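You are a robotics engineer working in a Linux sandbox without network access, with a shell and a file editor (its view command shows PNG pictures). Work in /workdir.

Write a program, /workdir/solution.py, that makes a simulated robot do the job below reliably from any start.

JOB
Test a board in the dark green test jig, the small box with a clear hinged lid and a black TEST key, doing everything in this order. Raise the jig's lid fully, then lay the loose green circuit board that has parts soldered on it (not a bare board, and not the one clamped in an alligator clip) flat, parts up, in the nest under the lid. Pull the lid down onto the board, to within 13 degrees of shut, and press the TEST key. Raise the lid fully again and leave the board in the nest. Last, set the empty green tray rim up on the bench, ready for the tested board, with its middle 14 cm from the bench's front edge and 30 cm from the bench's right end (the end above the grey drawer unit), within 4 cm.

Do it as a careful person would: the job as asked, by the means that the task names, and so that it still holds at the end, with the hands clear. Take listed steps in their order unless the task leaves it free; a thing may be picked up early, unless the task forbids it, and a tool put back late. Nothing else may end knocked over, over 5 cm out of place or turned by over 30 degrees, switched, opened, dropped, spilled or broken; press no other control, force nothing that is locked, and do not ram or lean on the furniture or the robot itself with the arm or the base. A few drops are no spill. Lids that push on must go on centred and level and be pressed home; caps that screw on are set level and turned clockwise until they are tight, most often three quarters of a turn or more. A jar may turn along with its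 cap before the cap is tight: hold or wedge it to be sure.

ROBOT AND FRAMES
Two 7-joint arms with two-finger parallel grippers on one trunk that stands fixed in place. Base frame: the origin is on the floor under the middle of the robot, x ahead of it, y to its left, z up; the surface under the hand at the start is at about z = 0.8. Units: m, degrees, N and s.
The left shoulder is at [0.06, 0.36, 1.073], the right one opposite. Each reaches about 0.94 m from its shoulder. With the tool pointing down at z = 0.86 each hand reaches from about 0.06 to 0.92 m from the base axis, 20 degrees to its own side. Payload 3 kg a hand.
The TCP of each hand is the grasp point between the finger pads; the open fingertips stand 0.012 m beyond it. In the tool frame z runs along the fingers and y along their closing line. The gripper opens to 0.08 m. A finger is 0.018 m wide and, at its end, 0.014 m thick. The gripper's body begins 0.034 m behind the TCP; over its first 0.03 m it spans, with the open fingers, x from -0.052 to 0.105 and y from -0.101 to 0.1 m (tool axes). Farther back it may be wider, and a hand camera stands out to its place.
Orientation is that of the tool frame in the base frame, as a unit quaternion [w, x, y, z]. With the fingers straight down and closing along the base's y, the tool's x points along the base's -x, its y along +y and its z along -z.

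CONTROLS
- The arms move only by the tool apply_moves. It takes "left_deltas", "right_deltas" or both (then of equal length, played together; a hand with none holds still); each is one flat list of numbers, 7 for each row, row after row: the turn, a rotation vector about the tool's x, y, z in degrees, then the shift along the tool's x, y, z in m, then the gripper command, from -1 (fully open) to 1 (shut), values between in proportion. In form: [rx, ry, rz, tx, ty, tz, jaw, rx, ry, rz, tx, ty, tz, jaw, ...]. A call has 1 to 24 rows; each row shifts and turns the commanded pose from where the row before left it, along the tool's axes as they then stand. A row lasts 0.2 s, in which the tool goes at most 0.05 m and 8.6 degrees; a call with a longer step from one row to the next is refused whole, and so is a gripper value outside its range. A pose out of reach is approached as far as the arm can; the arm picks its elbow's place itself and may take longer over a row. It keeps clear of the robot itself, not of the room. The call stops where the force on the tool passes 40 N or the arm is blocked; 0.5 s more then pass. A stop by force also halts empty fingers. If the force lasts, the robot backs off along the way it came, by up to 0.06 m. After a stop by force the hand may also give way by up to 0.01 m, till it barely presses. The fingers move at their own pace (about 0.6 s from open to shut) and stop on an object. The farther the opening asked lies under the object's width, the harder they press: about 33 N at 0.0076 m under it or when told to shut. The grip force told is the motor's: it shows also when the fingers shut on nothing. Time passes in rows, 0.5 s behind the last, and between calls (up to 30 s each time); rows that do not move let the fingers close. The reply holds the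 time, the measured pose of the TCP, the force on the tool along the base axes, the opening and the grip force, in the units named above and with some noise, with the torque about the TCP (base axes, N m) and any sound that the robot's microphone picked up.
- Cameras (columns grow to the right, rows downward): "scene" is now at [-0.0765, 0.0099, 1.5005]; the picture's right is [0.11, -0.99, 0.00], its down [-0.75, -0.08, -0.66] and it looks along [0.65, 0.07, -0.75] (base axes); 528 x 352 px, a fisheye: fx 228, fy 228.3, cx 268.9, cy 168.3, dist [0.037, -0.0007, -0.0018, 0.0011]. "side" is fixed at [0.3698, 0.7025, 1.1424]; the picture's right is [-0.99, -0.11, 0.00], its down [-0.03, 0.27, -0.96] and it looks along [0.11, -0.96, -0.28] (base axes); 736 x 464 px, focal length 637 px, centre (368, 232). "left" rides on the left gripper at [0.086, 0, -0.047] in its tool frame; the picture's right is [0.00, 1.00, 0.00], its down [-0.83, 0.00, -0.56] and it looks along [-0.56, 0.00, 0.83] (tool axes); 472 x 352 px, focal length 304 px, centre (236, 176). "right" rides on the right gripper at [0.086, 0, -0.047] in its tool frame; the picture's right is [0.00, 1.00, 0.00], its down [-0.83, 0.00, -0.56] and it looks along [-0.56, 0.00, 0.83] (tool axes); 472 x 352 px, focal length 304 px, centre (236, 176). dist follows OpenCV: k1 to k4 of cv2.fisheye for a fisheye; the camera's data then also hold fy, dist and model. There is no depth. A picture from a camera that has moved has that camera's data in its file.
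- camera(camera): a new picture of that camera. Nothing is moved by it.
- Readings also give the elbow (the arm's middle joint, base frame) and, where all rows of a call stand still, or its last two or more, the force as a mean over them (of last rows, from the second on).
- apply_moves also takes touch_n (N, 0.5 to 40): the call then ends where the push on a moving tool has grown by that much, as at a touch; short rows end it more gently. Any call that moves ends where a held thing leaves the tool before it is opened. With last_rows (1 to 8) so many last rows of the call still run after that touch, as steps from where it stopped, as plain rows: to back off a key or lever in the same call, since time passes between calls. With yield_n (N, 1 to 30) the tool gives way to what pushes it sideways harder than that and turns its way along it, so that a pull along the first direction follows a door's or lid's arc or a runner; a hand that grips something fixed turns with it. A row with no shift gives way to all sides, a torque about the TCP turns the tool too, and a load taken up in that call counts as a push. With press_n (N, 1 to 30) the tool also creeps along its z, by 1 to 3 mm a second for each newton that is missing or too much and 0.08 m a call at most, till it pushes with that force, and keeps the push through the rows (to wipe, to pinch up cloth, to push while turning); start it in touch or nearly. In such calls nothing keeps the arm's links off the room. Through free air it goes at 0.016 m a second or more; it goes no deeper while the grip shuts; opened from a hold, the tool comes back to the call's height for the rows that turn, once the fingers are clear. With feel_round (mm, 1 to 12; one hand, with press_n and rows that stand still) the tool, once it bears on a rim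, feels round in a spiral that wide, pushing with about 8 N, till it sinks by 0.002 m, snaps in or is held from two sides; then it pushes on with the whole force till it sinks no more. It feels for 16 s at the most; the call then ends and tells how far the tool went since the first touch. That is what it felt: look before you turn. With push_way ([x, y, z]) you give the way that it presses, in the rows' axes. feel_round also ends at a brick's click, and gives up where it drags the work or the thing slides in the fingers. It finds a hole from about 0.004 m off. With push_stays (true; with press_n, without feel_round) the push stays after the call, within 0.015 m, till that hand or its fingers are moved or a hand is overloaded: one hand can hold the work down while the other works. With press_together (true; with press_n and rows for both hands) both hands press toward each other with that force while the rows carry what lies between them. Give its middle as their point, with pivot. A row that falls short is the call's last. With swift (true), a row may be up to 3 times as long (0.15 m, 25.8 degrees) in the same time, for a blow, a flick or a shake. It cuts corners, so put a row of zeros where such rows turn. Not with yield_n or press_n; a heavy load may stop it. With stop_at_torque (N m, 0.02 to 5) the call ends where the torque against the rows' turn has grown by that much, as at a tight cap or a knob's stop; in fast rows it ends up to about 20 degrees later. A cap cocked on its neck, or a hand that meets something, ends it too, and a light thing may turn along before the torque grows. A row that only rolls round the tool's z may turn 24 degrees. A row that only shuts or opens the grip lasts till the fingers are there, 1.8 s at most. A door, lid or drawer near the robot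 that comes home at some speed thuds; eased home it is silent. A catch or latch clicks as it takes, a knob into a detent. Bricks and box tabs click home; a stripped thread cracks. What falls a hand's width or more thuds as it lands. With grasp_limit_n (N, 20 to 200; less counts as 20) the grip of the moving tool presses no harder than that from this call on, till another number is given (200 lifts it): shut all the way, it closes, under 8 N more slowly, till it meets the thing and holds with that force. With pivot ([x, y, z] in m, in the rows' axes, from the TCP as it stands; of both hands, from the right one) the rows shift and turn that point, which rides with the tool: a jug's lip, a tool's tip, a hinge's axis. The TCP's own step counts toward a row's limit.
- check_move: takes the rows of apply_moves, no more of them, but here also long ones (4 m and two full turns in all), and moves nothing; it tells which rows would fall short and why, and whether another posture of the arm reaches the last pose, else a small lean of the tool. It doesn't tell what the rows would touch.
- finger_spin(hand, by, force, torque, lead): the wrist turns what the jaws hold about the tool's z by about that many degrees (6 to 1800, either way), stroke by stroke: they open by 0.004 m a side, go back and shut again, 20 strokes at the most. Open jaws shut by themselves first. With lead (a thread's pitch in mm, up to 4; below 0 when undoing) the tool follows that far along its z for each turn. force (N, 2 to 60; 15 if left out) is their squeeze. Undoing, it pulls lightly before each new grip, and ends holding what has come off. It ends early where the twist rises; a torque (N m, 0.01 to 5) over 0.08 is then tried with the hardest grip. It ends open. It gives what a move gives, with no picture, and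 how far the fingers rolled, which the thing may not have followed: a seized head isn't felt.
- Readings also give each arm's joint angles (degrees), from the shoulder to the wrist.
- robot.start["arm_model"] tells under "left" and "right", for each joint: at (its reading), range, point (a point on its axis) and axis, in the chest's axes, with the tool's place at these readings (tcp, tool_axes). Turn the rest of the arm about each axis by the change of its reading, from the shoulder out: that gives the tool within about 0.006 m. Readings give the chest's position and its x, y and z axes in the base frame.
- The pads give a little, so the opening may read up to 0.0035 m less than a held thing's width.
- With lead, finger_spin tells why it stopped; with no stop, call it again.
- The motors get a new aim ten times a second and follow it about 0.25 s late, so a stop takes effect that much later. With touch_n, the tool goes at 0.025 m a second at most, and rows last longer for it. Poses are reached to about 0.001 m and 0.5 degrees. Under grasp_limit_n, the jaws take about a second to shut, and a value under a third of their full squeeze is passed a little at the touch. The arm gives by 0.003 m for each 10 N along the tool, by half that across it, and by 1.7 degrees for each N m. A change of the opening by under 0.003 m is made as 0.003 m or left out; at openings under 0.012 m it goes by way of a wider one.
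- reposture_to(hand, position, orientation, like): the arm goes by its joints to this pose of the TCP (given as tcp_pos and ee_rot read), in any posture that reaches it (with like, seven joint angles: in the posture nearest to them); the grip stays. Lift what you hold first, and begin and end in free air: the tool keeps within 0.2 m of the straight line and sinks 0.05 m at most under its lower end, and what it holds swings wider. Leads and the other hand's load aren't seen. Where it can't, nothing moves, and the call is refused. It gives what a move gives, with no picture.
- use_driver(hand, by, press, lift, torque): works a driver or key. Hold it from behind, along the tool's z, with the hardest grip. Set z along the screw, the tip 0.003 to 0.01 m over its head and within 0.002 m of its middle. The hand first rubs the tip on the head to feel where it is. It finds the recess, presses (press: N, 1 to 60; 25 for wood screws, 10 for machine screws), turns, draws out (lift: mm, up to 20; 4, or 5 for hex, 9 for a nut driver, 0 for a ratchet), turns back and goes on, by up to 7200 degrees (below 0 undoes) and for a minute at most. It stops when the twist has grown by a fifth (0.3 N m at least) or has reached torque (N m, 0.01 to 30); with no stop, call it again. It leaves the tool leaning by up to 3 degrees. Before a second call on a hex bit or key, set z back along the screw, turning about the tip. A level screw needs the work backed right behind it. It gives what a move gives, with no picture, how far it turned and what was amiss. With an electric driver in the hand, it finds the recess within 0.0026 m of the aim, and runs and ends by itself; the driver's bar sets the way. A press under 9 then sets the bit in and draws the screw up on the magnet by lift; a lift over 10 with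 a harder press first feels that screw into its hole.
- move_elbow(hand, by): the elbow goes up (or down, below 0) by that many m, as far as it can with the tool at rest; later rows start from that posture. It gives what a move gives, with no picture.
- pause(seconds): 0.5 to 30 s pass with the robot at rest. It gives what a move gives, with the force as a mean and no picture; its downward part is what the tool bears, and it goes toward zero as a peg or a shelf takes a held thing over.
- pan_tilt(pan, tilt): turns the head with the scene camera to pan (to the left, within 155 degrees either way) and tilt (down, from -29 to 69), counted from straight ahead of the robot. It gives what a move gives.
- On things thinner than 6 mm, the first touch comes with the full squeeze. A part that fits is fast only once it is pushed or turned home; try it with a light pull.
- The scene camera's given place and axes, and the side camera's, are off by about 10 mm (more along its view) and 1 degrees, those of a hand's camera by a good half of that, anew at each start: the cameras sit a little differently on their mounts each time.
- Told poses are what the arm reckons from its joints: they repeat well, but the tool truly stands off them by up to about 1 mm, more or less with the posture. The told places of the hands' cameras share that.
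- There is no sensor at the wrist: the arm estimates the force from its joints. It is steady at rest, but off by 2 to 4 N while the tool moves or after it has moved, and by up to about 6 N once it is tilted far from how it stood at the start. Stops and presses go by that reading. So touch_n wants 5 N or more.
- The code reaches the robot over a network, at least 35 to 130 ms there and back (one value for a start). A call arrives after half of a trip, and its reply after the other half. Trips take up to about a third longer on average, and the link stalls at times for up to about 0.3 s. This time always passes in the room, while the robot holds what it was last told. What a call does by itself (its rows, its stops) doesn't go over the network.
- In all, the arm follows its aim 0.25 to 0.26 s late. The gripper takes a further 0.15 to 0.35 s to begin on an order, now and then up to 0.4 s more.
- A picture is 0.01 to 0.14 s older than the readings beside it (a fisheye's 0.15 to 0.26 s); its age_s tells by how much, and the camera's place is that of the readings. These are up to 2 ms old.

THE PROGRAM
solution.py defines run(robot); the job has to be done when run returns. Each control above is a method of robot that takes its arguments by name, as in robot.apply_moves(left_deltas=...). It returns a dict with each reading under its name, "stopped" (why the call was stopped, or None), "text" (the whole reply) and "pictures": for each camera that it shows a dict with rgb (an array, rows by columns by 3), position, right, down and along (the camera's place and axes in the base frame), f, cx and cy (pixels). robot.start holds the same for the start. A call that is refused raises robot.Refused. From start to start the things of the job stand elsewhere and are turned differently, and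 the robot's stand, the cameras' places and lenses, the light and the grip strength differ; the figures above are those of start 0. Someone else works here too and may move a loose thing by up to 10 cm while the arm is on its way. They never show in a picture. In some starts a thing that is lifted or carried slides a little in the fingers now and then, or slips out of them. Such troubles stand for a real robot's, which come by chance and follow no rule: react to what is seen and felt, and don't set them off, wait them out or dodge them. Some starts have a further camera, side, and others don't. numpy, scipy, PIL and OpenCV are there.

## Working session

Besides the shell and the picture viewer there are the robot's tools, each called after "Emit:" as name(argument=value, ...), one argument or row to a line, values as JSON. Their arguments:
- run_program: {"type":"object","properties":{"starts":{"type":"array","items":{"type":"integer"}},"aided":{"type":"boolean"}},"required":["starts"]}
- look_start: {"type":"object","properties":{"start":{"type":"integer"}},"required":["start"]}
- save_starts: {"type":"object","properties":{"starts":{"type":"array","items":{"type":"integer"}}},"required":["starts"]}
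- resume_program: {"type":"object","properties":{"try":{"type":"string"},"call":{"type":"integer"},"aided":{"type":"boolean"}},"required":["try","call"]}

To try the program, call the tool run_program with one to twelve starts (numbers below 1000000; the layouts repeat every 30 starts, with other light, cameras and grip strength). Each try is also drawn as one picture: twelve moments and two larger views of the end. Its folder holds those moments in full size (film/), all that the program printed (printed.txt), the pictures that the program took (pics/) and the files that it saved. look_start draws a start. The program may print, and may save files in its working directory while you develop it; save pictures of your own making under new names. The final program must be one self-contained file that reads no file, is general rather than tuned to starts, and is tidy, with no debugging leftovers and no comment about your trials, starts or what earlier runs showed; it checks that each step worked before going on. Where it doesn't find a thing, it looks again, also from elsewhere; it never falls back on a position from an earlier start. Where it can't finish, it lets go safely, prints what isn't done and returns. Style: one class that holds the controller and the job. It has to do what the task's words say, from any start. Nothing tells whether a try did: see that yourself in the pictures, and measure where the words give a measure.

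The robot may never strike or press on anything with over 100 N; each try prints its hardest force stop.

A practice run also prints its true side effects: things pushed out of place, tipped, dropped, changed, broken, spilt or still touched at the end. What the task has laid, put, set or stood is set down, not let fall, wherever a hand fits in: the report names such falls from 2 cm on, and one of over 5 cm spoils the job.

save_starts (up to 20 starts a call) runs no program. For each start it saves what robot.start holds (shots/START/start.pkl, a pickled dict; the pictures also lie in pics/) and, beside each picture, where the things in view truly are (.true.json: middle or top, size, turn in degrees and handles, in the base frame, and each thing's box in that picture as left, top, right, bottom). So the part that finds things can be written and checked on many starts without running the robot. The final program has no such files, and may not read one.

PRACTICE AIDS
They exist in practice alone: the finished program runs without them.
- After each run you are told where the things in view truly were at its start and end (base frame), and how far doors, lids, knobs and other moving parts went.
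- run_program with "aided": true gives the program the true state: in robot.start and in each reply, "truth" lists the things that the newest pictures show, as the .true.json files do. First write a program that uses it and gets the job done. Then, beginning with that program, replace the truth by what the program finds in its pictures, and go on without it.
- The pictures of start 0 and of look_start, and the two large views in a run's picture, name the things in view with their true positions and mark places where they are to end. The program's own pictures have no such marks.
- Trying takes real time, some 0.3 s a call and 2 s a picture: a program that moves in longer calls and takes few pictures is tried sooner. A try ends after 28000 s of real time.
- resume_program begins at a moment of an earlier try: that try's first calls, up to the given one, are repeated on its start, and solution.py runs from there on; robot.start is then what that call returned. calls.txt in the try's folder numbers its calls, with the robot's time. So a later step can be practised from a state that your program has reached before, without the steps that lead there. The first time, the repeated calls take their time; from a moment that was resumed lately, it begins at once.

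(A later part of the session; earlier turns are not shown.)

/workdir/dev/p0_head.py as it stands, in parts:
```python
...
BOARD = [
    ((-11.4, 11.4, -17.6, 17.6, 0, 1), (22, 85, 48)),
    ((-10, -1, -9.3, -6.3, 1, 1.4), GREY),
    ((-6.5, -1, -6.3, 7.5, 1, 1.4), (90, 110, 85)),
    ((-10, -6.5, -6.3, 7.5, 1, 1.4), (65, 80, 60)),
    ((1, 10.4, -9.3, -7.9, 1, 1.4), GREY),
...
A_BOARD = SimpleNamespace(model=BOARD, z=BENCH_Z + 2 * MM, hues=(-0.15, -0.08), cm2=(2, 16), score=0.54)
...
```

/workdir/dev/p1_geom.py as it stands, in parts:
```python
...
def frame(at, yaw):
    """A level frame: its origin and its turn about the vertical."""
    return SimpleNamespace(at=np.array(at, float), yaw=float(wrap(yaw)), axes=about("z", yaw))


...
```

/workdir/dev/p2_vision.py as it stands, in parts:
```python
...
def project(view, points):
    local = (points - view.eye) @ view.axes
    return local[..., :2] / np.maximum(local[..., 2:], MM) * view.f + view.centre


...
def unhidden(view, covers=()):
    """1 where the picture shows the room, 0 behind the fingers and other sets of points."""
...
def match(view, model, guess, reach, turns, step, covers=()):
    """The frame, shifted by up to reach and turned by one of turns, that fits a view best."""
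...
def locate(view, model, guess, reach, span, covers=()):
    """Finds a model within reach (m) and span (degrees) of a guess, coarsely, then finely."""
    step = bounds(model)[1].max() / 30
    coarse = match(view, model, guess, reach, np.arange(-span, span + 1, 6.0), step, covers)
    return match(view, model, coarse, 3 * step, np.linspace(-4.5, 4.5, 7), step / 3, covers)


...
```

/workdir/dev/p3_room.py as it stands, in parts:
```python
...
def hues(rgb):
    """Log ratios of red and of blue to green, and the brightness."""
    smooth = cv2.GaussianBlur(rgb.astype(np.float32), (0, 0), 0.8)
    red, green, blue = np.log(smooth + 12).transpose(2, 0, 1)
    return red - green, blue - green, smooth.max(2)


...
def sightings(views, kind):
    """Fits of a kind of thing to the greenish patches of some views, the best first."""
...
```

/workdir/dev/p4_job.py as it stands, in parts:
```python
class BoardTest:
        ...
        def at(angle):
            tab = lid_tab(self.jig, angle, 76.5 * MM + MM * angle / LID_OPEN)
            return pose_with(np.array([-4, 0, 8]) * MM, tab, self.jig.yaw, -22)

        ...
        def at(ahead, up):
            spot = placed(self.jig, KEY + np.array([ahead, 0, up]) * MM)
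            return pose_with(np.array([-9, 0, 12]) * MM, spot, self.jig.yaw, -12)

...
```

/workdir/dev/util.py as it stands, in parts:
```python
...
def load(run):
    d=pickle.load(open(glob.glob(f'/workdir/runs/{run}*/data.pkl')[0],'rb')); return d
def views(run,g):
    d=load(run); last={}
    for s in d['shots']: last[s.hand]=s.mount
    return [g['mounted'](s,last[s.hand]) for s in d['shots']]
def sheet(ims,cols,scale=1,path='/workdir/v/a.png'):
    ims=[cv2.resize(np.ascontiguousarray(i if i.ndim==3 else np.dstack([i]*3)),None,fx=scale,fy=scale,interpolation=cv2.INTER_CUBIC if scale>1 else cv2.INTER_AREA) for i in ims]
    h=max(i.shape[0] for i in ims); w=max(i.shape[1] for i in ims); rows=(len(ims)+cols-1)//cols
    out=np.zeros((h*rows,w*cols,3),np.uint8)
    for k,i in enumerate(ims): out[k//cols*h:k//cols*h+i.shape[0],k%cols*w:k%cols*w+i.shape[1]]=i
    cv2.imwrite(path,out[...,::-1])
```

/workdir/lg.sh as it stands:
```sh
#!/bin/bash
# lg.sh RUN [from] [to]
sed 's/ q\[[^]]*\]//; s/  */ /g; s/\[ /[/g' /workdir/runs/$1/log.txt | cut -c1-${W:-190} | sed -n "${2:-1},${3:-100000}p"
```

```bash
cd /workdir; W=210 ./lg.sh 013_start0 | sed -n '1,/> seat_board/p' | sed 's/ B=.*//' | sed -n '22,200p'; W=150 ./lg.sh 013_start0 | grep -E "plan_grasp g|< pick|triang|STOP.*40" | tail -32 | cut -c1-90; tail -1 runs/013_start0/log.txt; cat > c11.py <<'E'
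from dev.util import *
g=lib(); globals().update(g)
V=views('013_start0',g)
sheet([V[i].rgb for i in (7,8,9,30,31,32)],3,1)
E
python c11.py
```

```text
 #16 t29 apply r 0.6800 -0.1586 0.9614 [0 -22 0] o40.0/0 F[3 -1 -1] 
 > inspect_jig 
 #17 t31 apply r 0.6611 -0.1602 0.9743 [0 13 0] o80.0/0 F[2 -2 0] 
 #18 cam right i=6
 < inspect_jig view
 < lid_angle 99.0000
< swing_lid view
> board_on_jig view
 match1 4 <0.6437 -0.1595 0.8390 y0.3 s0.93> d=[0.5 -0. ]
< board_on_jig None
> find_board 
 #19 t36 apply r 0.3995 -0.4787 1.1019 [0 0 0] o80.0/0 F[2 1 1] 
 #20 t38 apply l 0.4312 0.3398 1.0734 [0 14 0] o80.0/0 F[3 2 0] 
 #21 cam left i=7
 #22 t40 apply l 0.4717 0.1400 1.0742 [0 14 0] o80.0/0 F[2 0 -1] 
 #23 cam left i=8
 #24 t42 apply l 0.5691 0.2503 1.0707 [0 16 0] o80.0/0 F[1 1 0] 
 #25 cam left i=9
 < sightings []
 #26 t45 apply l 0.3591 0.2195 1.0619 [0 24 0] o80.0/0 F[4 0 0] 
 #27 cam left i=10
 #28 t48 apply l 0.5743 0.0495 1.0751 [0 13 0] o80.0/0 F[2 2 -1] 
 #29 cam left i=11
 #30 t50 apply l 0.6249 0.3597 1.0744 [0 12 0] o80.0/0 F[1 1 0] 
 #31 cam left i=12
 #32 t52 apply l 0.4942 0.5000 1.0762 [0 12 0] o80.0/0 F[0 0 0] 
 #33 cam left i=13
 < sightings [<0.6382 0.1463 0.8020 y-0.4 s0.66>]
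 #34 t58 apply l 0.4013 0.4789 1.1017 [0 0 0] o80.0/0 F[2 1 0] 
 #35 t60 apply r 0.5125 -0.2604 1.0741 [0 14 0] o80.0/0 F[0 -2 0] 
 #36 cam right i=14
 #37 t62 apply r 0.4316 -0.0798 1.0736 [0 14 0] o80.0/0 F[-1 -4 0] 
 #38 cam right i=15
 #39 t64 apply r 0.5673 -0.1002 1.0680 [0 18 0] o80.0/0 F[0 -2 1] 
 #40 cam right i=16
 < sightings []
 #41 t69 apply r 0.3582 -0.2485 1.0621 [0 24 0] o80.0/0 F[0 -2 -1] 
 #42 cam right i=17
 #43 t71 apply r 0.3590 -0.0007 1.0613 [0 24 0] o80.0/0 F[0 -2 0] 
 #44 cam right i=18
 #45 t74 apply r 0.6175 -0.3590 1.0784 [0 11 0] o80.0/0 F[1 -2 -1] 
 #46 cam right i=19
 #47 t77 apply r 0.5972 0.0406 1.0776 [0 10 0] o80.0/0 F[2 -3 1] 
 #48 cam right i=20
 < sightings [<0.6357 0.1502 0.8020 y-0.2 s0.72>]
< find_board <0.6382 0.1463 0.8020 y-0.4 s0.66>
> map_room <0.6382 0.1463 0.8020 y-0.4 s0.66>
 #50 t82 apply l 0.5826 0.2365 1.0754 [-50 2 0] o80.0/0 F[1 0 0] 
 #51 cam left i=21
 #53 t86 apply l 0.6187 0.1873 1.0735 [-24 10 -1] o80.0/0 F[-1 0 -1] STOP stopped in row 9 (left hand): the force on the tool passed its limit at 54 N (the readings 
 #54 t88 apply l 0.6306 0.1669 1.0723 [-14 13 -1] o80.0/0 F[0 -2 0] STOP stopped in row 6 (left hand): the force on the tool passed its limit at 54 N (the readings 
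 #55 t90 apply l 0.6388 0.1488 1.0722 [-8 16 -1] o80.0/0 F[1 -2 -1] STOP stopped in row 6 (left hand): the force on the tool passed its limit at 48 N (the readings 
 #56 cam left i=22
 #58 t92 apply l 0.6092 0.1053 1.0688 [30 7 -1] o80.0/0 F[3 -2 1] STOP stopped in row 10 (right hand): the force on the tool passed its limit at 46 N (the readin 
 #59 t93 apply l 0.6077 0.0916 1.0482 [44 6 -3] o80.0/0 F[1 0 -2] STOP stopped in row 3 (left hand): the force on the tool passed its limit at 40 N (the readings 
 #60 t94 apply l 0.6085 0.0886 1.0391 [50 5 -1] o80.0/0 F[-9 2 6] 
 #61 cam left i=23
 out of reach left [0.6281 -0.0238 1.0178 80. -13.8 0. ]
> seat_board <0.6382 0.1463 0.8020 y-0.4 s0.66>
 < triangulate [[0.6466 -0.1607 0.8411],0.0001]
 < pick_board None
 < plan_grasp grasp('socket', 0, -19) right direct=True goal=<0.6436 -0.1592 0.8410 y0.4>
 < triangulate [[0.6465 -0.1606 0.8417],0.0003]
 < pick_board None
 < plan_grasp grasp('socket', 0, -19) right direct=True goal=<0.6438 -0.1594 0.8410 y0.4>
 < triangulate [[0.6469 -0.1606 0.841 ],0.0002]
 < pick_board None
 < plan_grasp grasp('socket', 0, -19) right direct=True goal=<0.6435 -0.1597 0.8410 y0.3>
 < triangulate [[0.6467 -0.1608 0.8408],0.0005]
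 < pick_board None
 < plan_grasp grasp('socket', 0, -19) right direct=True goal=<0.6436 -0.1593 0.8410 y0.4>
 < triangulate [[0.646 -0.1605 0.8431],0.0001]
 < pick_board None
 < plan_grasp grasp('socket', 0, -19) right direct=True goal=<0.6440 -0.1596 0.8410 y0.4>
 < triangulate [[0.6466 -0.1606 0.8423],0.0005]
 < pick_board None
 < plan_grasp grasp('socket', 0, -19) right direct=True goal=<0.6435 -0.1593 0.8410 y0.4>
 < triangulate [[0.6465 -0.1606 0.8415],0.0000]
 < pick_board None
 < plan_grasp grasp('socket', 0, -19) right direct=True goal=<0.6438 -0.1594 0.8410 y0.4>
 < triangulate [[0.6469 -0.1607 0.8409],0.0000]
 < pick_board None
 < plan_grasp grasp('socket', 0, -19) right direct=True goal=<0.6435 -0.1594 0.8410 y0.4>
 < triangulate [[0.6465 -0.1605 0.8415],0.0003]
 < pick_board None
 < plan_grasp grasp('socket', 0, -19) right direct=True goal=<0.6437 -0.1594 0.8410 y0.4>
 < triangulate [[0.6467 -0.1607 0.8411],0.0000]
 < pick_board None
 < plan_grasp grasp('socket', 0, -19) right direct=True goal=<0.6436 -0.1593 0.8410 y0.4>
 < triangulate [[0.6466 -0.1606 0.8411],0.0001]
 < pick_board None
mounts {'left': array([ 1. , -0.6, -4.6, -0.1,  1.1,  3. ]), 'right': array([ 2. ,  0.1, -3.7, -0.1, -2.1, -6.9])} cpu 28.735665281
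```

View /workdir/v/a.png

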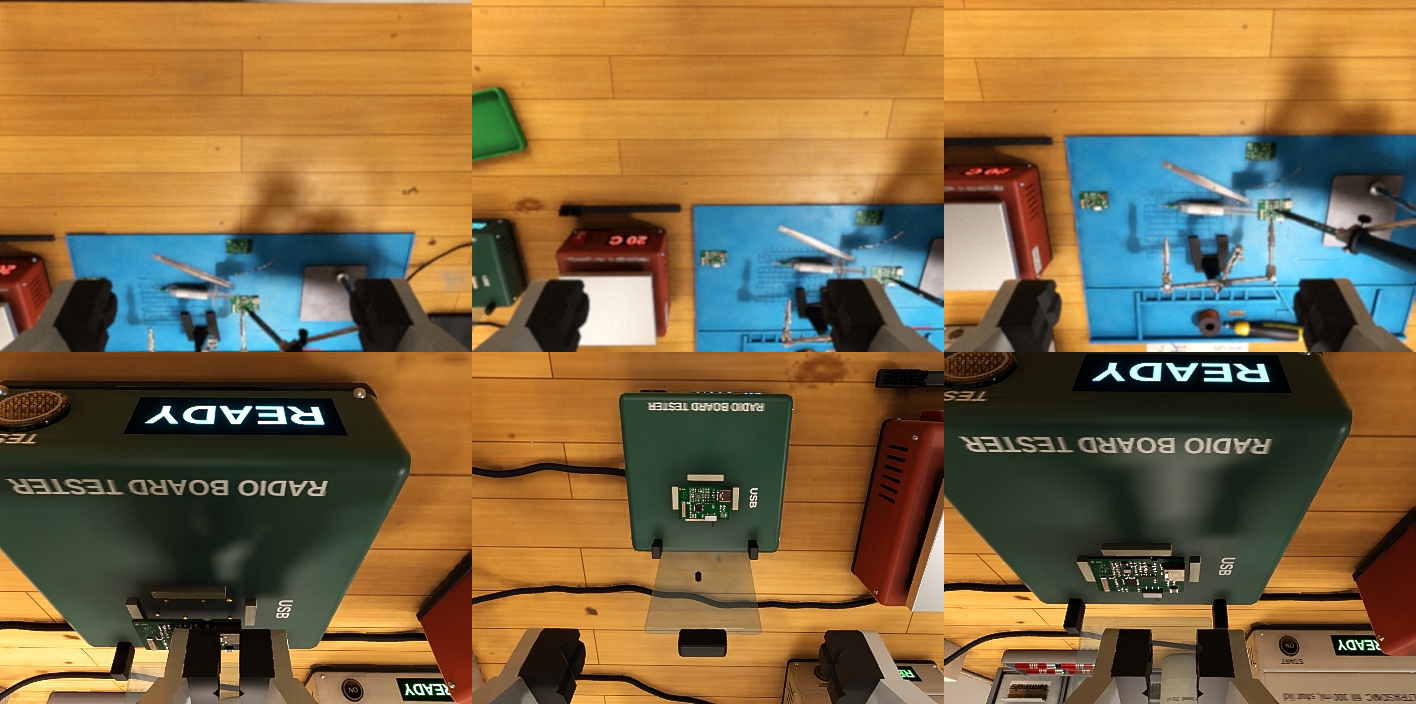

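```bash
cd /workdir; cat > sm.sh <<'E'
#!/bin/bash
# short summary of a run's decisions
for r in "$@"; do echo "== $r"; sed 's/  */ /g' /workdir/runs/$r/log.txt | grep -E "^ ?(< (plan_grasp|pick_board|board_on_jig|refind_board|lid_angle|find_board|find_tray|touch_down|carry|find_corner)|match1|display|out of reach|.*passed its limit|.*blocked|.*left the tool;|.*short)" | sed -E 's/ q\[[^]]*\]//; s/< //; s/direct=//; s/goal=.*//; s/0\.8[0-9]{3} y/y/; s/(STOP).{0,30}hand\): /\1 /' | cut -c1-${W:-120} | paste -sd'|' | sed 's/| /|/g; s/plan_grasp grasp/G/g; s/refind_board/RF/g; s/pick_board/PK/g; s/board_on_jig/BJ/g; s/touch_down/td/g; s/lid_angle/lid/g; s/\.0000//g; s/match1/m/g'; done
E
chmod +x sm.sh; ./sm.sh 013_start3 013_start6 013_start8; cat > c11.py <<'E'
from dev.util import *
g=lib(); globals().update(g)
V=views('013_start0',g)
A_BOARD.score=0.2
f=lambda F:[(*np.round(x.at[:2],3).tolist(),round(x.yaw),round(x.score,2),round(x.seen,2)) for x in F]
ims=[]
for i in (7,8,9,10,11,12):
    v=V[i]; print(i,f(sightings([v],A_BOARD)),f([locate(v,BOARD,frame([.64,.15,.802],0),.01,6)]))
    red,blue,_=hues(v.rgb); x,y=np.rint(project(v,np.array([.64,.15,.803]))).astype(int)
    if 30<y<322 and 30<x<440:
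        m=((red<-.15)&(blue<-.08)).astype(np.uint8)*255
        ims+=[v.rgb[y-30:y+30,x-30:x+30],m[y-30:y+30,x-30:x+30]]
        print('   board',np.round(np.percentile(red[y-5:y+6,x-9:x+10],[10,50,90]),2),np.round(np.percentile(blue[y-5:y+6,x-9:x+10],[10,50,90]),2),'mat',red[y-20,x].round(2),blue[y-20,x].round(2))
sheet(ims,6,3)
E
python c11.py
```

```text
== 013_start3
 lid -4|lid 100|m 4 <0.6468 -0.0587 y0.7 s0.92> d=[ 0.4 -0.1]|BJ None|find_board <0.6412 0.2503 y-0.1 s0.71>|G('edges', 90, 20) left False |RF <0.6398 0.2497 y0.3 s0.77>|G('edges', 90, 20) left False |td 0.0008|PK <0.6399 0.2497 y0.3>|td -0.0006|G('socket', 0, -13) right True |RF <0.4805 0.2104 y1.5 s0.76>|G('socket', 0, -13) right True |td 0.0003|PK <0.4804 0.2100 y1.8>|#84 t127 apply r 0.5313 0.2069 0.8322 [ 2 -13 0] o0.0/2 F[0 2 0] STOP the held thing left the tool; the commanded pose |carry stopped in row 9 (right hand): the held thing left the tool;|G('socket', 0, -13) right True |RF <0.5347 0.2091 y9.4 s0.61>|G('socket', 0, -13) right True |RF <0.5340 0.2095 y2.0 s0.77>|G('socket', 0, -13) right True |td -0.0003|PK <0.5337 0.2102 y2.0>|m 1 <0.6468 -0.0594 y0.7 s0.56> d=[ 0. -0.6]|td 0.0002|m 4 <0.6463 -0.0590 y0.8 s0.93> d=[ 0.3 -0.1]|BJ <0.6467 -0.0585 y1.1 s0.71>|RF <0.6467 -0.0585 y1.1 s0.71>|lid 100|lid -2|lid -8|display corr 0.46|lid -6|lid 99|m 4 <0.6495 -0.0567 y1.7 s0.93> d=[ 0.3 -0.1]|BJ <0.6499 -0.0561 y2.6 s0.70>|find_corner <0.3001 -0.3992 y0.6>|find_tray <0.4502 0.0172 y10.9 s0.83>|#159 t244 apply r 0.4560 -0.0254 0.8970 [11 0 0] o0.0/3 F[0 0 0] STOP the held thing left the tool; the commanded pose |carry stopped in row 7 (right hand): the held thing left the tool;|find_tray <0.4498 0.0184 y11.1 s0.83>|td -0.0001|find_tray <0.4377 -0.0978 y-168.3 s0.84>
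== 013_start6
 lid -5|lid 99|m 4 <0.6482 -0.0588 y0.1 s0.91> d=[0.5 0.1]|BJ None|find_board <0.6397 0.2515 y-0.7 s0.71>|G('edges', 90, 20) left False |RF <0.6404 0.2507 y0.0 s0.79>|G('edges', 90, 20) left False |PK None|G('edges', -90, -10) left False |RF <0.6405 0.2508 y0.1 s0.78>|G('edges', -90, -10) left False |td 0.0003|PK <0.6410 0.2509 y0.1>|#57 t92 apply l 0.6322 0.2411 0.8300 [-90 -10 0] o16.0/0 F[-1 -3 0] STOP the held thing left the tool; the commanded po|carry stopped in row 2 (left hand): the held thing left the tool; |G('edges', 90, 20) left False |RF <0.6430 0.2506 y2.4 s0.78>|G('edges', 90, 20) left False |RF <0.6432 0.2503 y2.3 s0.77>|G('edges', 90, 20) left False |td 0.0007|PK <0.6430 0.2504 y2.1>|td -0.0004|G('socket', 0, -13) right True |RF <0.4606 0.2213 y-1.6 s0.73>|G('socket', 0, -13) right True |td 0.0012|PK <0.4607 0.2211 0.7998 y-1.5>|m 1 <0.6472 -0.0595 y0.1 s0.65> d=[-0.9 -0.7]|td -0.0008|m 4 <0.6475 -0.0590 y0.1 s0.91> d=[0.1 0. ]|BJ <0.6472 -0.0593 y1.2 s0.63>|RF <0.6472 -0.0593 y1.2 s0.63>|lid 99|lid -2|lid -3|display corr 0.54|lid -4|lid 98|m 4 <0.6488 -0.0580 y1.4 s0.91> d=[0.1 0. ]|BJ <0.6482 -0.0585 y2.7 s0.65>|find_corner <0.3011 -0.4011 y0.3>|find_tray <0.4365 0.0682 y112.2 s0.82>|td -0.0002|find_tray <0.4402 -0.1002 y112.1 s0.82>
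== 013_start8
 lid -4|lid 100|m 4 <0.6964 -0.1600 y0.1 s0.91> d=[ 0.5 -0.1]|BJ None|find_board <0.6918 0.1479 y-0.7 s0.70>|G('edges', 90, 20) left False |RF <0.6898 0.1489 y-0.2 s0.75>|G('edges', 90, 20) left False |td 0.0005|PK <0.6892 0.1487 y-0.0>|td -0.0007|G('socket', 0, -13) right True |RF <0.5810 0.1210 y-0.5 s0.74>|G('socket', 0, -13) right True |td 0|PK <0.5810 0.1211 y-0.4>|m 1 <0.6968 -0.1603 y0.1 s0.62> d=[ 0.4 -0.3]|td -0|m 4 <0.6963 -0.1602 y0.2 s0.90> d=[ 0.3 -0. ]|BJ <0.6967 -0.1614 y0.5 s0.67>|RF <0.6967 -0.1614 y0.5 s0.67>|G('socket', 0, -13) right True |td -0.0003|PK <0.6966 -0.1611 y0.3>|td 0.0018|m 4 <0.6961 -0.1602 y0.1 s0.91> d=[ 0.2 -0. ]|BJ <0.6969 -0.1593 y-1.5 s0.65>|RF <0.6969 -0.1593 y-1.5 s0.65>|G('socket', 0, -13) right True |td 0.0002|PK <0.6968 -0.1591 y-1.5>|td -0.0002|m 4 <0.6960 -0.1597 y0.2 s0.91> d=[ 0.1 -0. ]|BJ <0.6961 -0.1602 y1.2 s0.66>|RF <0.6961 -0.1602 y1.2 s0.66>|lid 100|lid -4|lid -2|display corr 0.5|lid -2|lid 99|m 4 <0.6960 -0.1588 y0.3 s0.91> d=[ 0.2 -0. ]|BJ <0.6962 -0.1590 y1.1 s0.68>|find_corner <0.3487 -0.4984 y0.4>|find_tray <0.5102 -0.0410 y22.8 s0.82>|td 0.0002|find_tray <0.4864 -0.1977 y22.5 s0.82>
7 [(0.673, 0.351, 7, 0.37, np.float64(1.0))] [(0.64, 0.15, -10, -1.0, np.float64(0.0))]
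   board [0.06 0.15 0.21] [-0.29 -0.18 -0.09] mat -0.91 0.24
8 [(0.575, 0.345, -179, 0.23, np.float64(1.0))] [(0.638, 0.147, -2, 0.59, np.float64(1.0))]
   board [-0.28 -0.08  0.  ] [-0.3  -0.19 -0.06] mat -0.9 0.24
9 [(0.576, 0.347, -176, 0.22, np.float64(1.0))] [(0.639, 0.147, -1, 0.64, np.float64(1.0))]
   board [-0.39 -0.13 -0.04] [-0.41 -0.25 -0.16] mat -0.91 0.25
10 [] [(0.64, 0.15, -10, -1.0, np.float64(0.0))]
11 [(0.844, 0.012, -175, 0.35, np.float64(1.0))] [(0.639, 0.147, 1, 0.61, np.float64(1.0))]
   board [-0.25 -0.12 -0.05] [-0.3  -0.23 -0.14] mat -0.74 0.23
12 [(0.638, 0.146, 0, 0.66, np.float64(1.0)), (0.585, 0.349, -40, 0.3, np.float64(1.0))] [(0.638, 0.146, -2, 0.66, np.float64(1.0))]
   board [-0.34 -0.16 -0.05] [-0.38 -0.27 -0.19] mat -0.96 0.25
```

View /workdir/v/a.png

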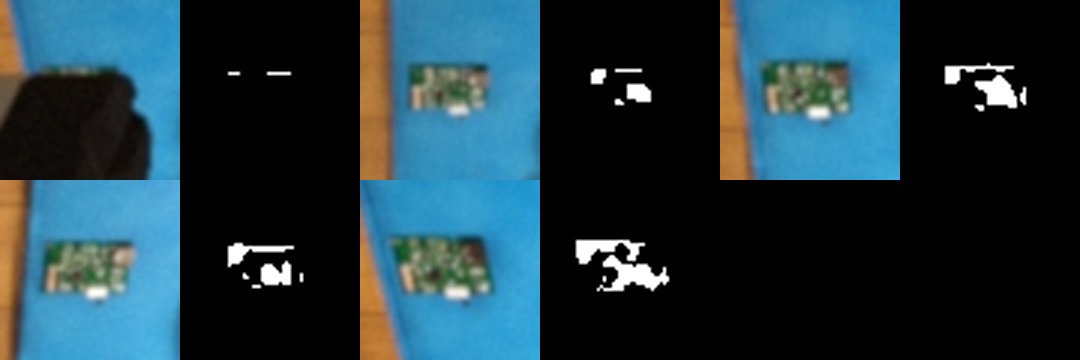

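```bash
cd /workdir; cat > hm.py <<'E'
from dev.util import *
g=lib(); globals().update(g)
ims=[]
for r in sys.argv[1:]:
    d=load(r)
    h=np.clip((d['room']-.8)/.08*255,0,255).astype(np.uint8)
    im=cv2.applyColorMap(h,cv2.COLORMAP_JET)[...,::-1].copy(); im[(d['bare']>0)&(h<10)]=(120,90,40); im[(d['bare']>0.035)&(h<10)]=(190,150,80)
    for x in np.arange(.3,.95,.1): im[int((x-.2)/.002),::6]=255
    for y in np.arange(-.5,.55,.1): im[::6,int((y+.56)/.002)]=255
    ims.append(im)
sheet(ims,2,1.2)
E
python hm.py 013_start0 013_start3 013_start6 013_start8; W=170 ./lg.sh 013_start6 | sed -n '/> pick_board/,/< put_board/p' | sed 's/ N=.*//' | head -36
```

```text
 > pick_board <0.6404 0.2507 0.8020 y0.0 s0.79> grasp('edges', 90, 20) left direct=False goal=<0.4600 0.2200 0.8000 y0.0>
 #42 t68 apply l 0.6406 0.2431 0.9072 [90 20 0] o36.5/0 F[-1 -1 2] 
 #43 t72 apply l 0.6406 0.2424 0.8375 [90 20 0] o36.5/0 F[2 -1 -1] {'touch_n': 12} 
 #44 cam left i=15 B=[0.64, 0.25, 0.805] y-90.0 t0
 < triangulate [[0.6442 0.2523 0.8109],0.0134]
 < pick_board None
 > plan_grasp <0.6404 0.2507 0.8020 y0.0 s0.79> {} [[edges,90,20]]
 < plan_grasp grasp('edges', -90, -10) left direct=False goal=<0.4600 0.2200 0.8000 y0.1>
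 > refind_board left <0.6404 0.2507 0.8020 y0.0 s0.79>
 #47 t76 apply l 0.6513 0.2506 0.9138 [0 16 0] o79.9/0 F[0 -2 0] 
 #48 cam left i=16 B=[0.64, 0.25, 0.805] y-90.0 t0
 < refind_board <0.6405 0.2508 0.8020 y0.1 s0.78>
 > plan_grasp <0.6405 0.2508 0.8020 y0.1 s0.78> [left] [[edges,90,20]]
 < plan_grasp grasp('edges', -90, -10) left direct=False goal=<0.4600 0.2200 0.8000 y0.1>
 > pick_board <0.6405 0.2508 0.8020 y0.1 s0.78> grasp('edges', -90, -10) left direct=False goal=<0.4600 0.2200 0.8000 y0.1>
 #50 t82 apply l 0.6410 0.2402 0.9056 [-90 -10 0] o35.7/0 F[1 0 0] 
 #51 t85 apply l 0.6399 0.2399 0.8370 [-90 -10 0] o35.7/0 F[2 0 0] {'touch_n': 12} 
 #52 cam left i=17 B=[0.64, 0.25, 0.805] y-90.0 t0
 < triangulate [[0.6401 0.2509 0.8028],0.0001]
 #53 t86 apply l 0.6400 0.2401 0.8212 [-90 -10 0] o35.7/0 F[-2 0 2] 
 > touch_down left [0.6401 0.2401 0.8162 -89.9218 -10. 0. ] 0.0050
 #54 t88 apply l 0.6407 0.2403 0.8165 [-90 -10 0] o35.7/0 F[0 0 1] {'touch_n': 5} STOP stopped in row 5 (left hand): the force on the tool changed by as much as was asked
 < touch_down 0.0003
 #55 t89 apply l 0.6408 0.2403 0.8165 [-90 -10 0] o35.8/0 F[-1 0 4] 
 #56 t91 apply l 0.6410 0.2404 0.8165 [-90 -10 0] o21.8/14 F[-1 0 4] 
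 < pick_board <0.6410 0.2509 0.8028 y0.1>
 > put_board <0.6410 0.2509 0.8028 y0.1> grasp('edges', -90, -10) left direct=False goal=<0.4600 0.2200 0.8000 y0.1>
 > carry left [0.46 0.2095 0.8217 -89.8978 -9.7359 -0.007 ] arr
 #57 t92 apply l 0.6322 0.2411 0.8300 [-90 -10 0] o16.0/0 F[-1 -3 0] STOP stopped in row 2 (left hand): the held thing left the tool; the commanded pose is now the 
 < carry stopped in row 2 (left hand): the held thing left the tool; 
 > release left 0.0360
 #58 t93 apply l 0.6324 0.2412 0.8300 [-90 -10 0] o36.0/0 F[-1 -1 2] {'grasp_limit_n': 200} 
 #59 t94 apply l 0.6318 0.2411 0.8609 [-90 -10 0] o36.0/0 F[-2 -1 0] 
 < put_board <0.6322 0.2516 0.8000 y0.1>
 > pick_board <0.6432 0.2503 0.8000 y2.3 s0.77> grasp('edges', 90, 20) left direct=False goal=<0.4600 0.2200 0.8000 y0.0>
 #69 t107 apply l 0.6438 0.2428 0.9040 [92 20 0] o35.8/0 F[2 0 2] 
```

View /workdir/v/a.png

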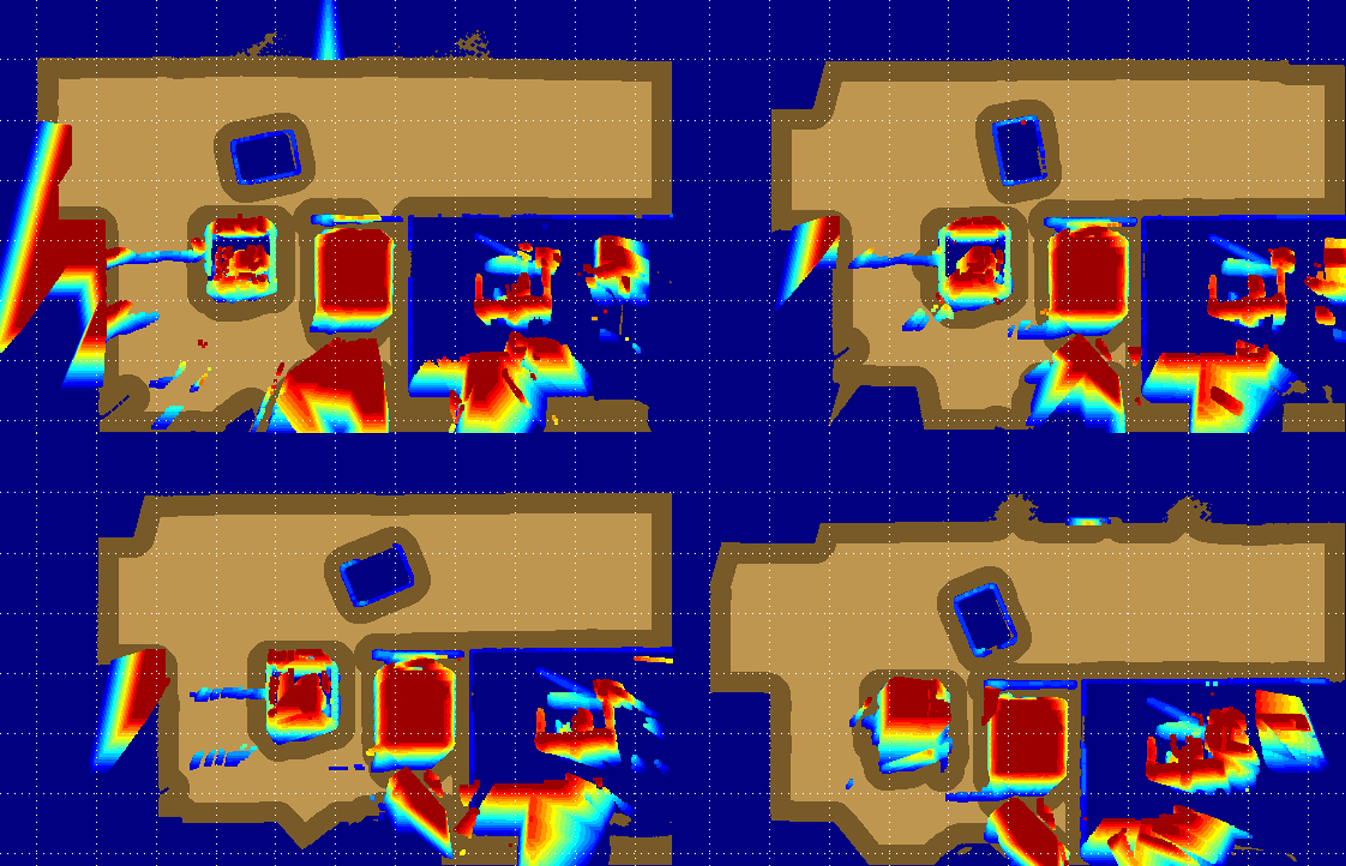

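```bash
cd /workdir; cat > c11.py <<'E'
from dev.util import *
g=lib(); globals().update(g)
V=views('013_start6',g); W=views('013_start0',g); X=views('013_start8',g)
f=lambda x:(*np.round(x.at,4).tolist(),round(x.yaw,1),round(x.score,2),round(x.seen,2))
for v,b in ((V[15],frame([.6404,.2507,.802],0)),(V[17],frame([.6404,.2507,.802],0)),(W[32],frame([.6467,-.1607,.841],.7))):
    print(f(locate(v,BOARD,b,.012,6)),f(locate(v,BOARD,b,.004,6)), f(match(v,BOARD,b,.003,np.linspace(-4.5,4.5,7),.00023)))
sheet([V[15].rgb,V[17].rgb,V[15].rgb*unhidden(V[15])[...,None]],3,1)
E
python c11.py
```

```text
(0.6518, 0.2633, 0.802, -1.1, 0.03, np.float64(0.63)) (0.6409, 0.2513, 0.802, 0.4, 0.63, np.float64(1.0)) (0.641, 0.2513, 0.802, 0.2, 0.55, np.float64(1.0))
(0.64, 0.2498, 0.802, 0.2, 0.79, np.float64(1.0)) (0.64, 0.2498, 0.802, 0.1, 0.79, np.float64(1.0)) (0.64, 0.2498, 0.802, 0.2, 0.79, np.float64(1.0))
(0.6468, -0.1608, 0.841, -0.5, 0.32, np.float64(1.0)) (0.6468, -0.1608, 0.841, -0.3, 0.32, np.float64(1.0)) (0.6469, -0.1608, 0.841, -0.7, 0.3, np.float64(1.0))
```

View /workdir/v/a.png

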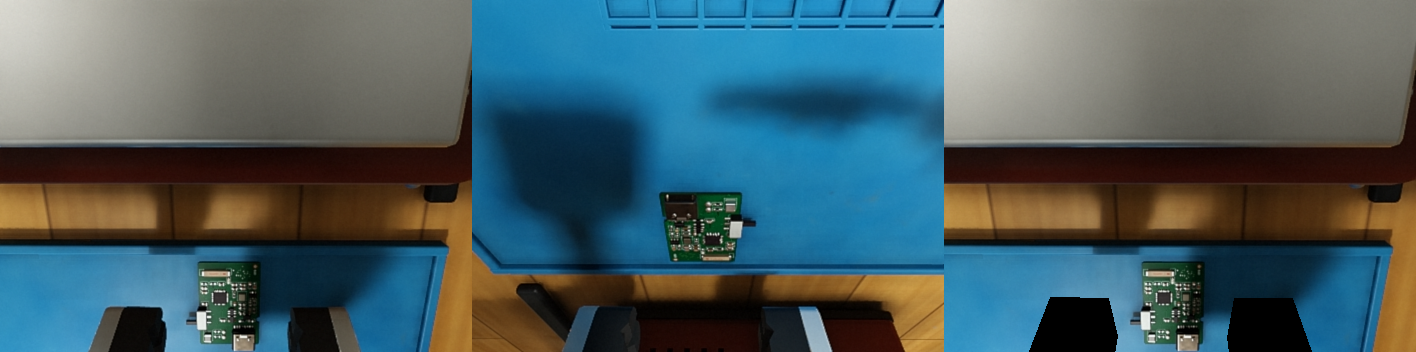

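```bash
cd /workdir; for r in 013_start8 013_start3 013_start6; do echo == $r; W=130 ./lg.sh $r | sed -n '/carry right \[0.6[34]\|carry right \[0.69/,/> release/p' | sed 's/ N=.*//; s/{.*//; s/apply r//' | grep -v "match1\|release\|< touch"; done | head -70
```

```text
== 013_start8
 > carry right [0.6924 -0.1457 0.8648 0.132 -12.7435 0.0391] arr
 #75 t115  0.5810 -0.1103 0.8331 [0 -13 0] o6.2/32 F[1 -1 -2] 
 #76 t119  0.6915 -0.1452 0.8656 [0 -13 0] o6.2/32 F[-1 -1 -2] 
 #77 cam right i=18 B=[0.696, -0.159, 0.852] y-90.0 t0
 #78 t120  0.6932 -0.1465 0.8611 [0 -13 0] o6.2/32 F[0 -1 -3] 
 #79 t121  0.6927 -0.1452 0.8611 [0 -13 0] o6.2/32 F[0 1 -2] 
 #80 t122  0.6930 -0.1467 0.8600 [0 -13 0] o6.2/32 F[0 -1 0] 
 #81 t122  0.6927 -0.1458 0.8614 [0 -13 0] o6.2/32 F[0 -2 -1] 
 > touch_down right [0.6927 -0.1458 0.8568 0.2336 -12.9713 -0.0266] 0.0060
 #82 t124  0.6927 -0.1456 0.8568 [0 -13 0] o6.2/32 F[1 -2 -1] 
 > carry right [0.692 -0.1459 0.8647 0.1651 -13.2126 0.1933] arr
 #97 t143  0.6932 -0.1459 0.8637 [0 -13 0] o6.2/30 F[0 0 -2] 
 #98 t144  0.6914 -0.1460 0.8610 [0 -13 0] o6.2/30 F[2 -1 -1] 
 #99 t144  0.6913 -0.1460 0.8609 [0 -13 0] o6.2/30 F[1 0 -1] 
 #100 t145  0.6925 -0.1461 0.8611 [0 -13 0] o6.2/30 F[2 0 0] 
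 #101 t146  0.6921 -0.1450 0.8599 [0 -13 0] o6.2/30 F[1 0 1] 
 > touch_down right [0.6921 -0.145 0.8567 0.3238 -13.2126 0.1933] 0.0060
 #102 t147  0.6922 -0.1451 0.8585 [0 -13 0] o6.2/30 F[0 -2 1] 
 > carry right [0.6914 -0.1459 0.865 0.1248 -12.985 -0.0609] arr
 #117 t166  0.6912 -0.1456 0.8647 [0 -13 0] o6.2/30 F[1 2 -2] 
 #118 t166  0.6913 -0.1457 0.8613 [0 -13 0] o6.2/30 F[0 0 -1] 
 #119 t167  0.6924 -0.1459 0.8612 [0 -13 0] o6.2/30 F[0 1 -2] 
 #120 t168  0.6912 -0.1459 0.8600 [0 -13 0] o6.2/30 F[0 -1 -1] 
 #121 t169  0.6913 -0.1460 0.8612 [0 -13 0] o6.2/30 F[0 -2 -2] 
 > touch_down right [0.6913 -0.146 0.857 0.1304 -13.098 -0.1304] 0.0060
 #122 t170  0.6910 -0.1459 0.8568 [0 -13 0] o6.2/29 F[0 -2 -2] 
== 013_start3
 > carry right [0.6433 -0.0444 0.8651 0.6958 -13.209 -0.2031] arr
 #84 t127  0.5313 0.2069 0.8322 [2 -13 0] o0.0/2 F[0 2 0] STOP stopped in row 9 (right hand): the held thing left the tool;
 < carry stopped in row 9 (right hand): the held thing left the tool;
 > carry right [0.6428 -0.0444 0.8647 0.6958 -12.628 -0.1028] arr
 #105 t153  0.5329 -0.0216 0.8314 [1 -13 0] o6.1/37 F[0 3 0] 
 #106 t156  0.6428 -0.0449 0.8636 [1 -13 0] o6.1/37 F[1 0 1] 
 #107 cam right i=25 B=[0.647, -0.059, 0.85] y-89.0 t3
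 #108 t157  0.6430 -0.0449 0.8610 [0 -13 0] o6.1/37 F[0 -1 1] 
 #109 t158  0.6429 -0.0449 0.8610 [1 -13 0] o6.1/37 F[0 -1 1] 
 #110 t159  0.6432 -0.0453 0.8600 [0 -12 0] o6.1/37 F[1 -1 1] 
 #111 t160  0.6430 -0.0450 0.8610 [1 -13 0] o6.1/37 F[1 0 0] 
 > touch_down right [0.643 -0.045 0.8567 1.2064 -12.7387 -0.4805] 0.0060
 #112 t161  0.6427 -0.0446 0.8569 [1 -13 0] o6.1/37 F[0 -1 2] 
== 013_start6
 > carry right [0.6443 -0.0444 0.866 0.1022 -12.9836 0.056 ] arr
 #96 t154  0.5172 0.0483 0.8333 [0 -13 0] o6.3/22 F[1 1 0] 
 #97 t159  0.6431 -0.0456 0.8645 [0 -13 0] o6.3/22 F[1 0 0] 
 #98 cam right i=23 B=[0.646, -0.06, 0.85] y-90.0 t1
 #99 t160  0.6435 -0.0444 0.8622 [0 -13 0] o6.3/22 F[0 0 -1] 
 #100 t161  0.6439 -0.0450 0.8621 [0 -13 0] o6.3/22 F[0 0 -2] 
 #101 t162  0.6434 -0.0455 0.8617 [0 -13 0] o6.3/22 F[1 0 -1] 
 #102 t163  0.6431 -0.0453 0.8615 [1 -13 0] o6.3/22 F[1 0 0] 
 > touch_down right [0.6431 -0.0453 0.858 0.6105 -12.9698 -0.3 ] 0.0060
 #103 t164  0.6432 -0.0450 0.8572 [0 -13 0] o6.3/22 F[0 0 0] 
```

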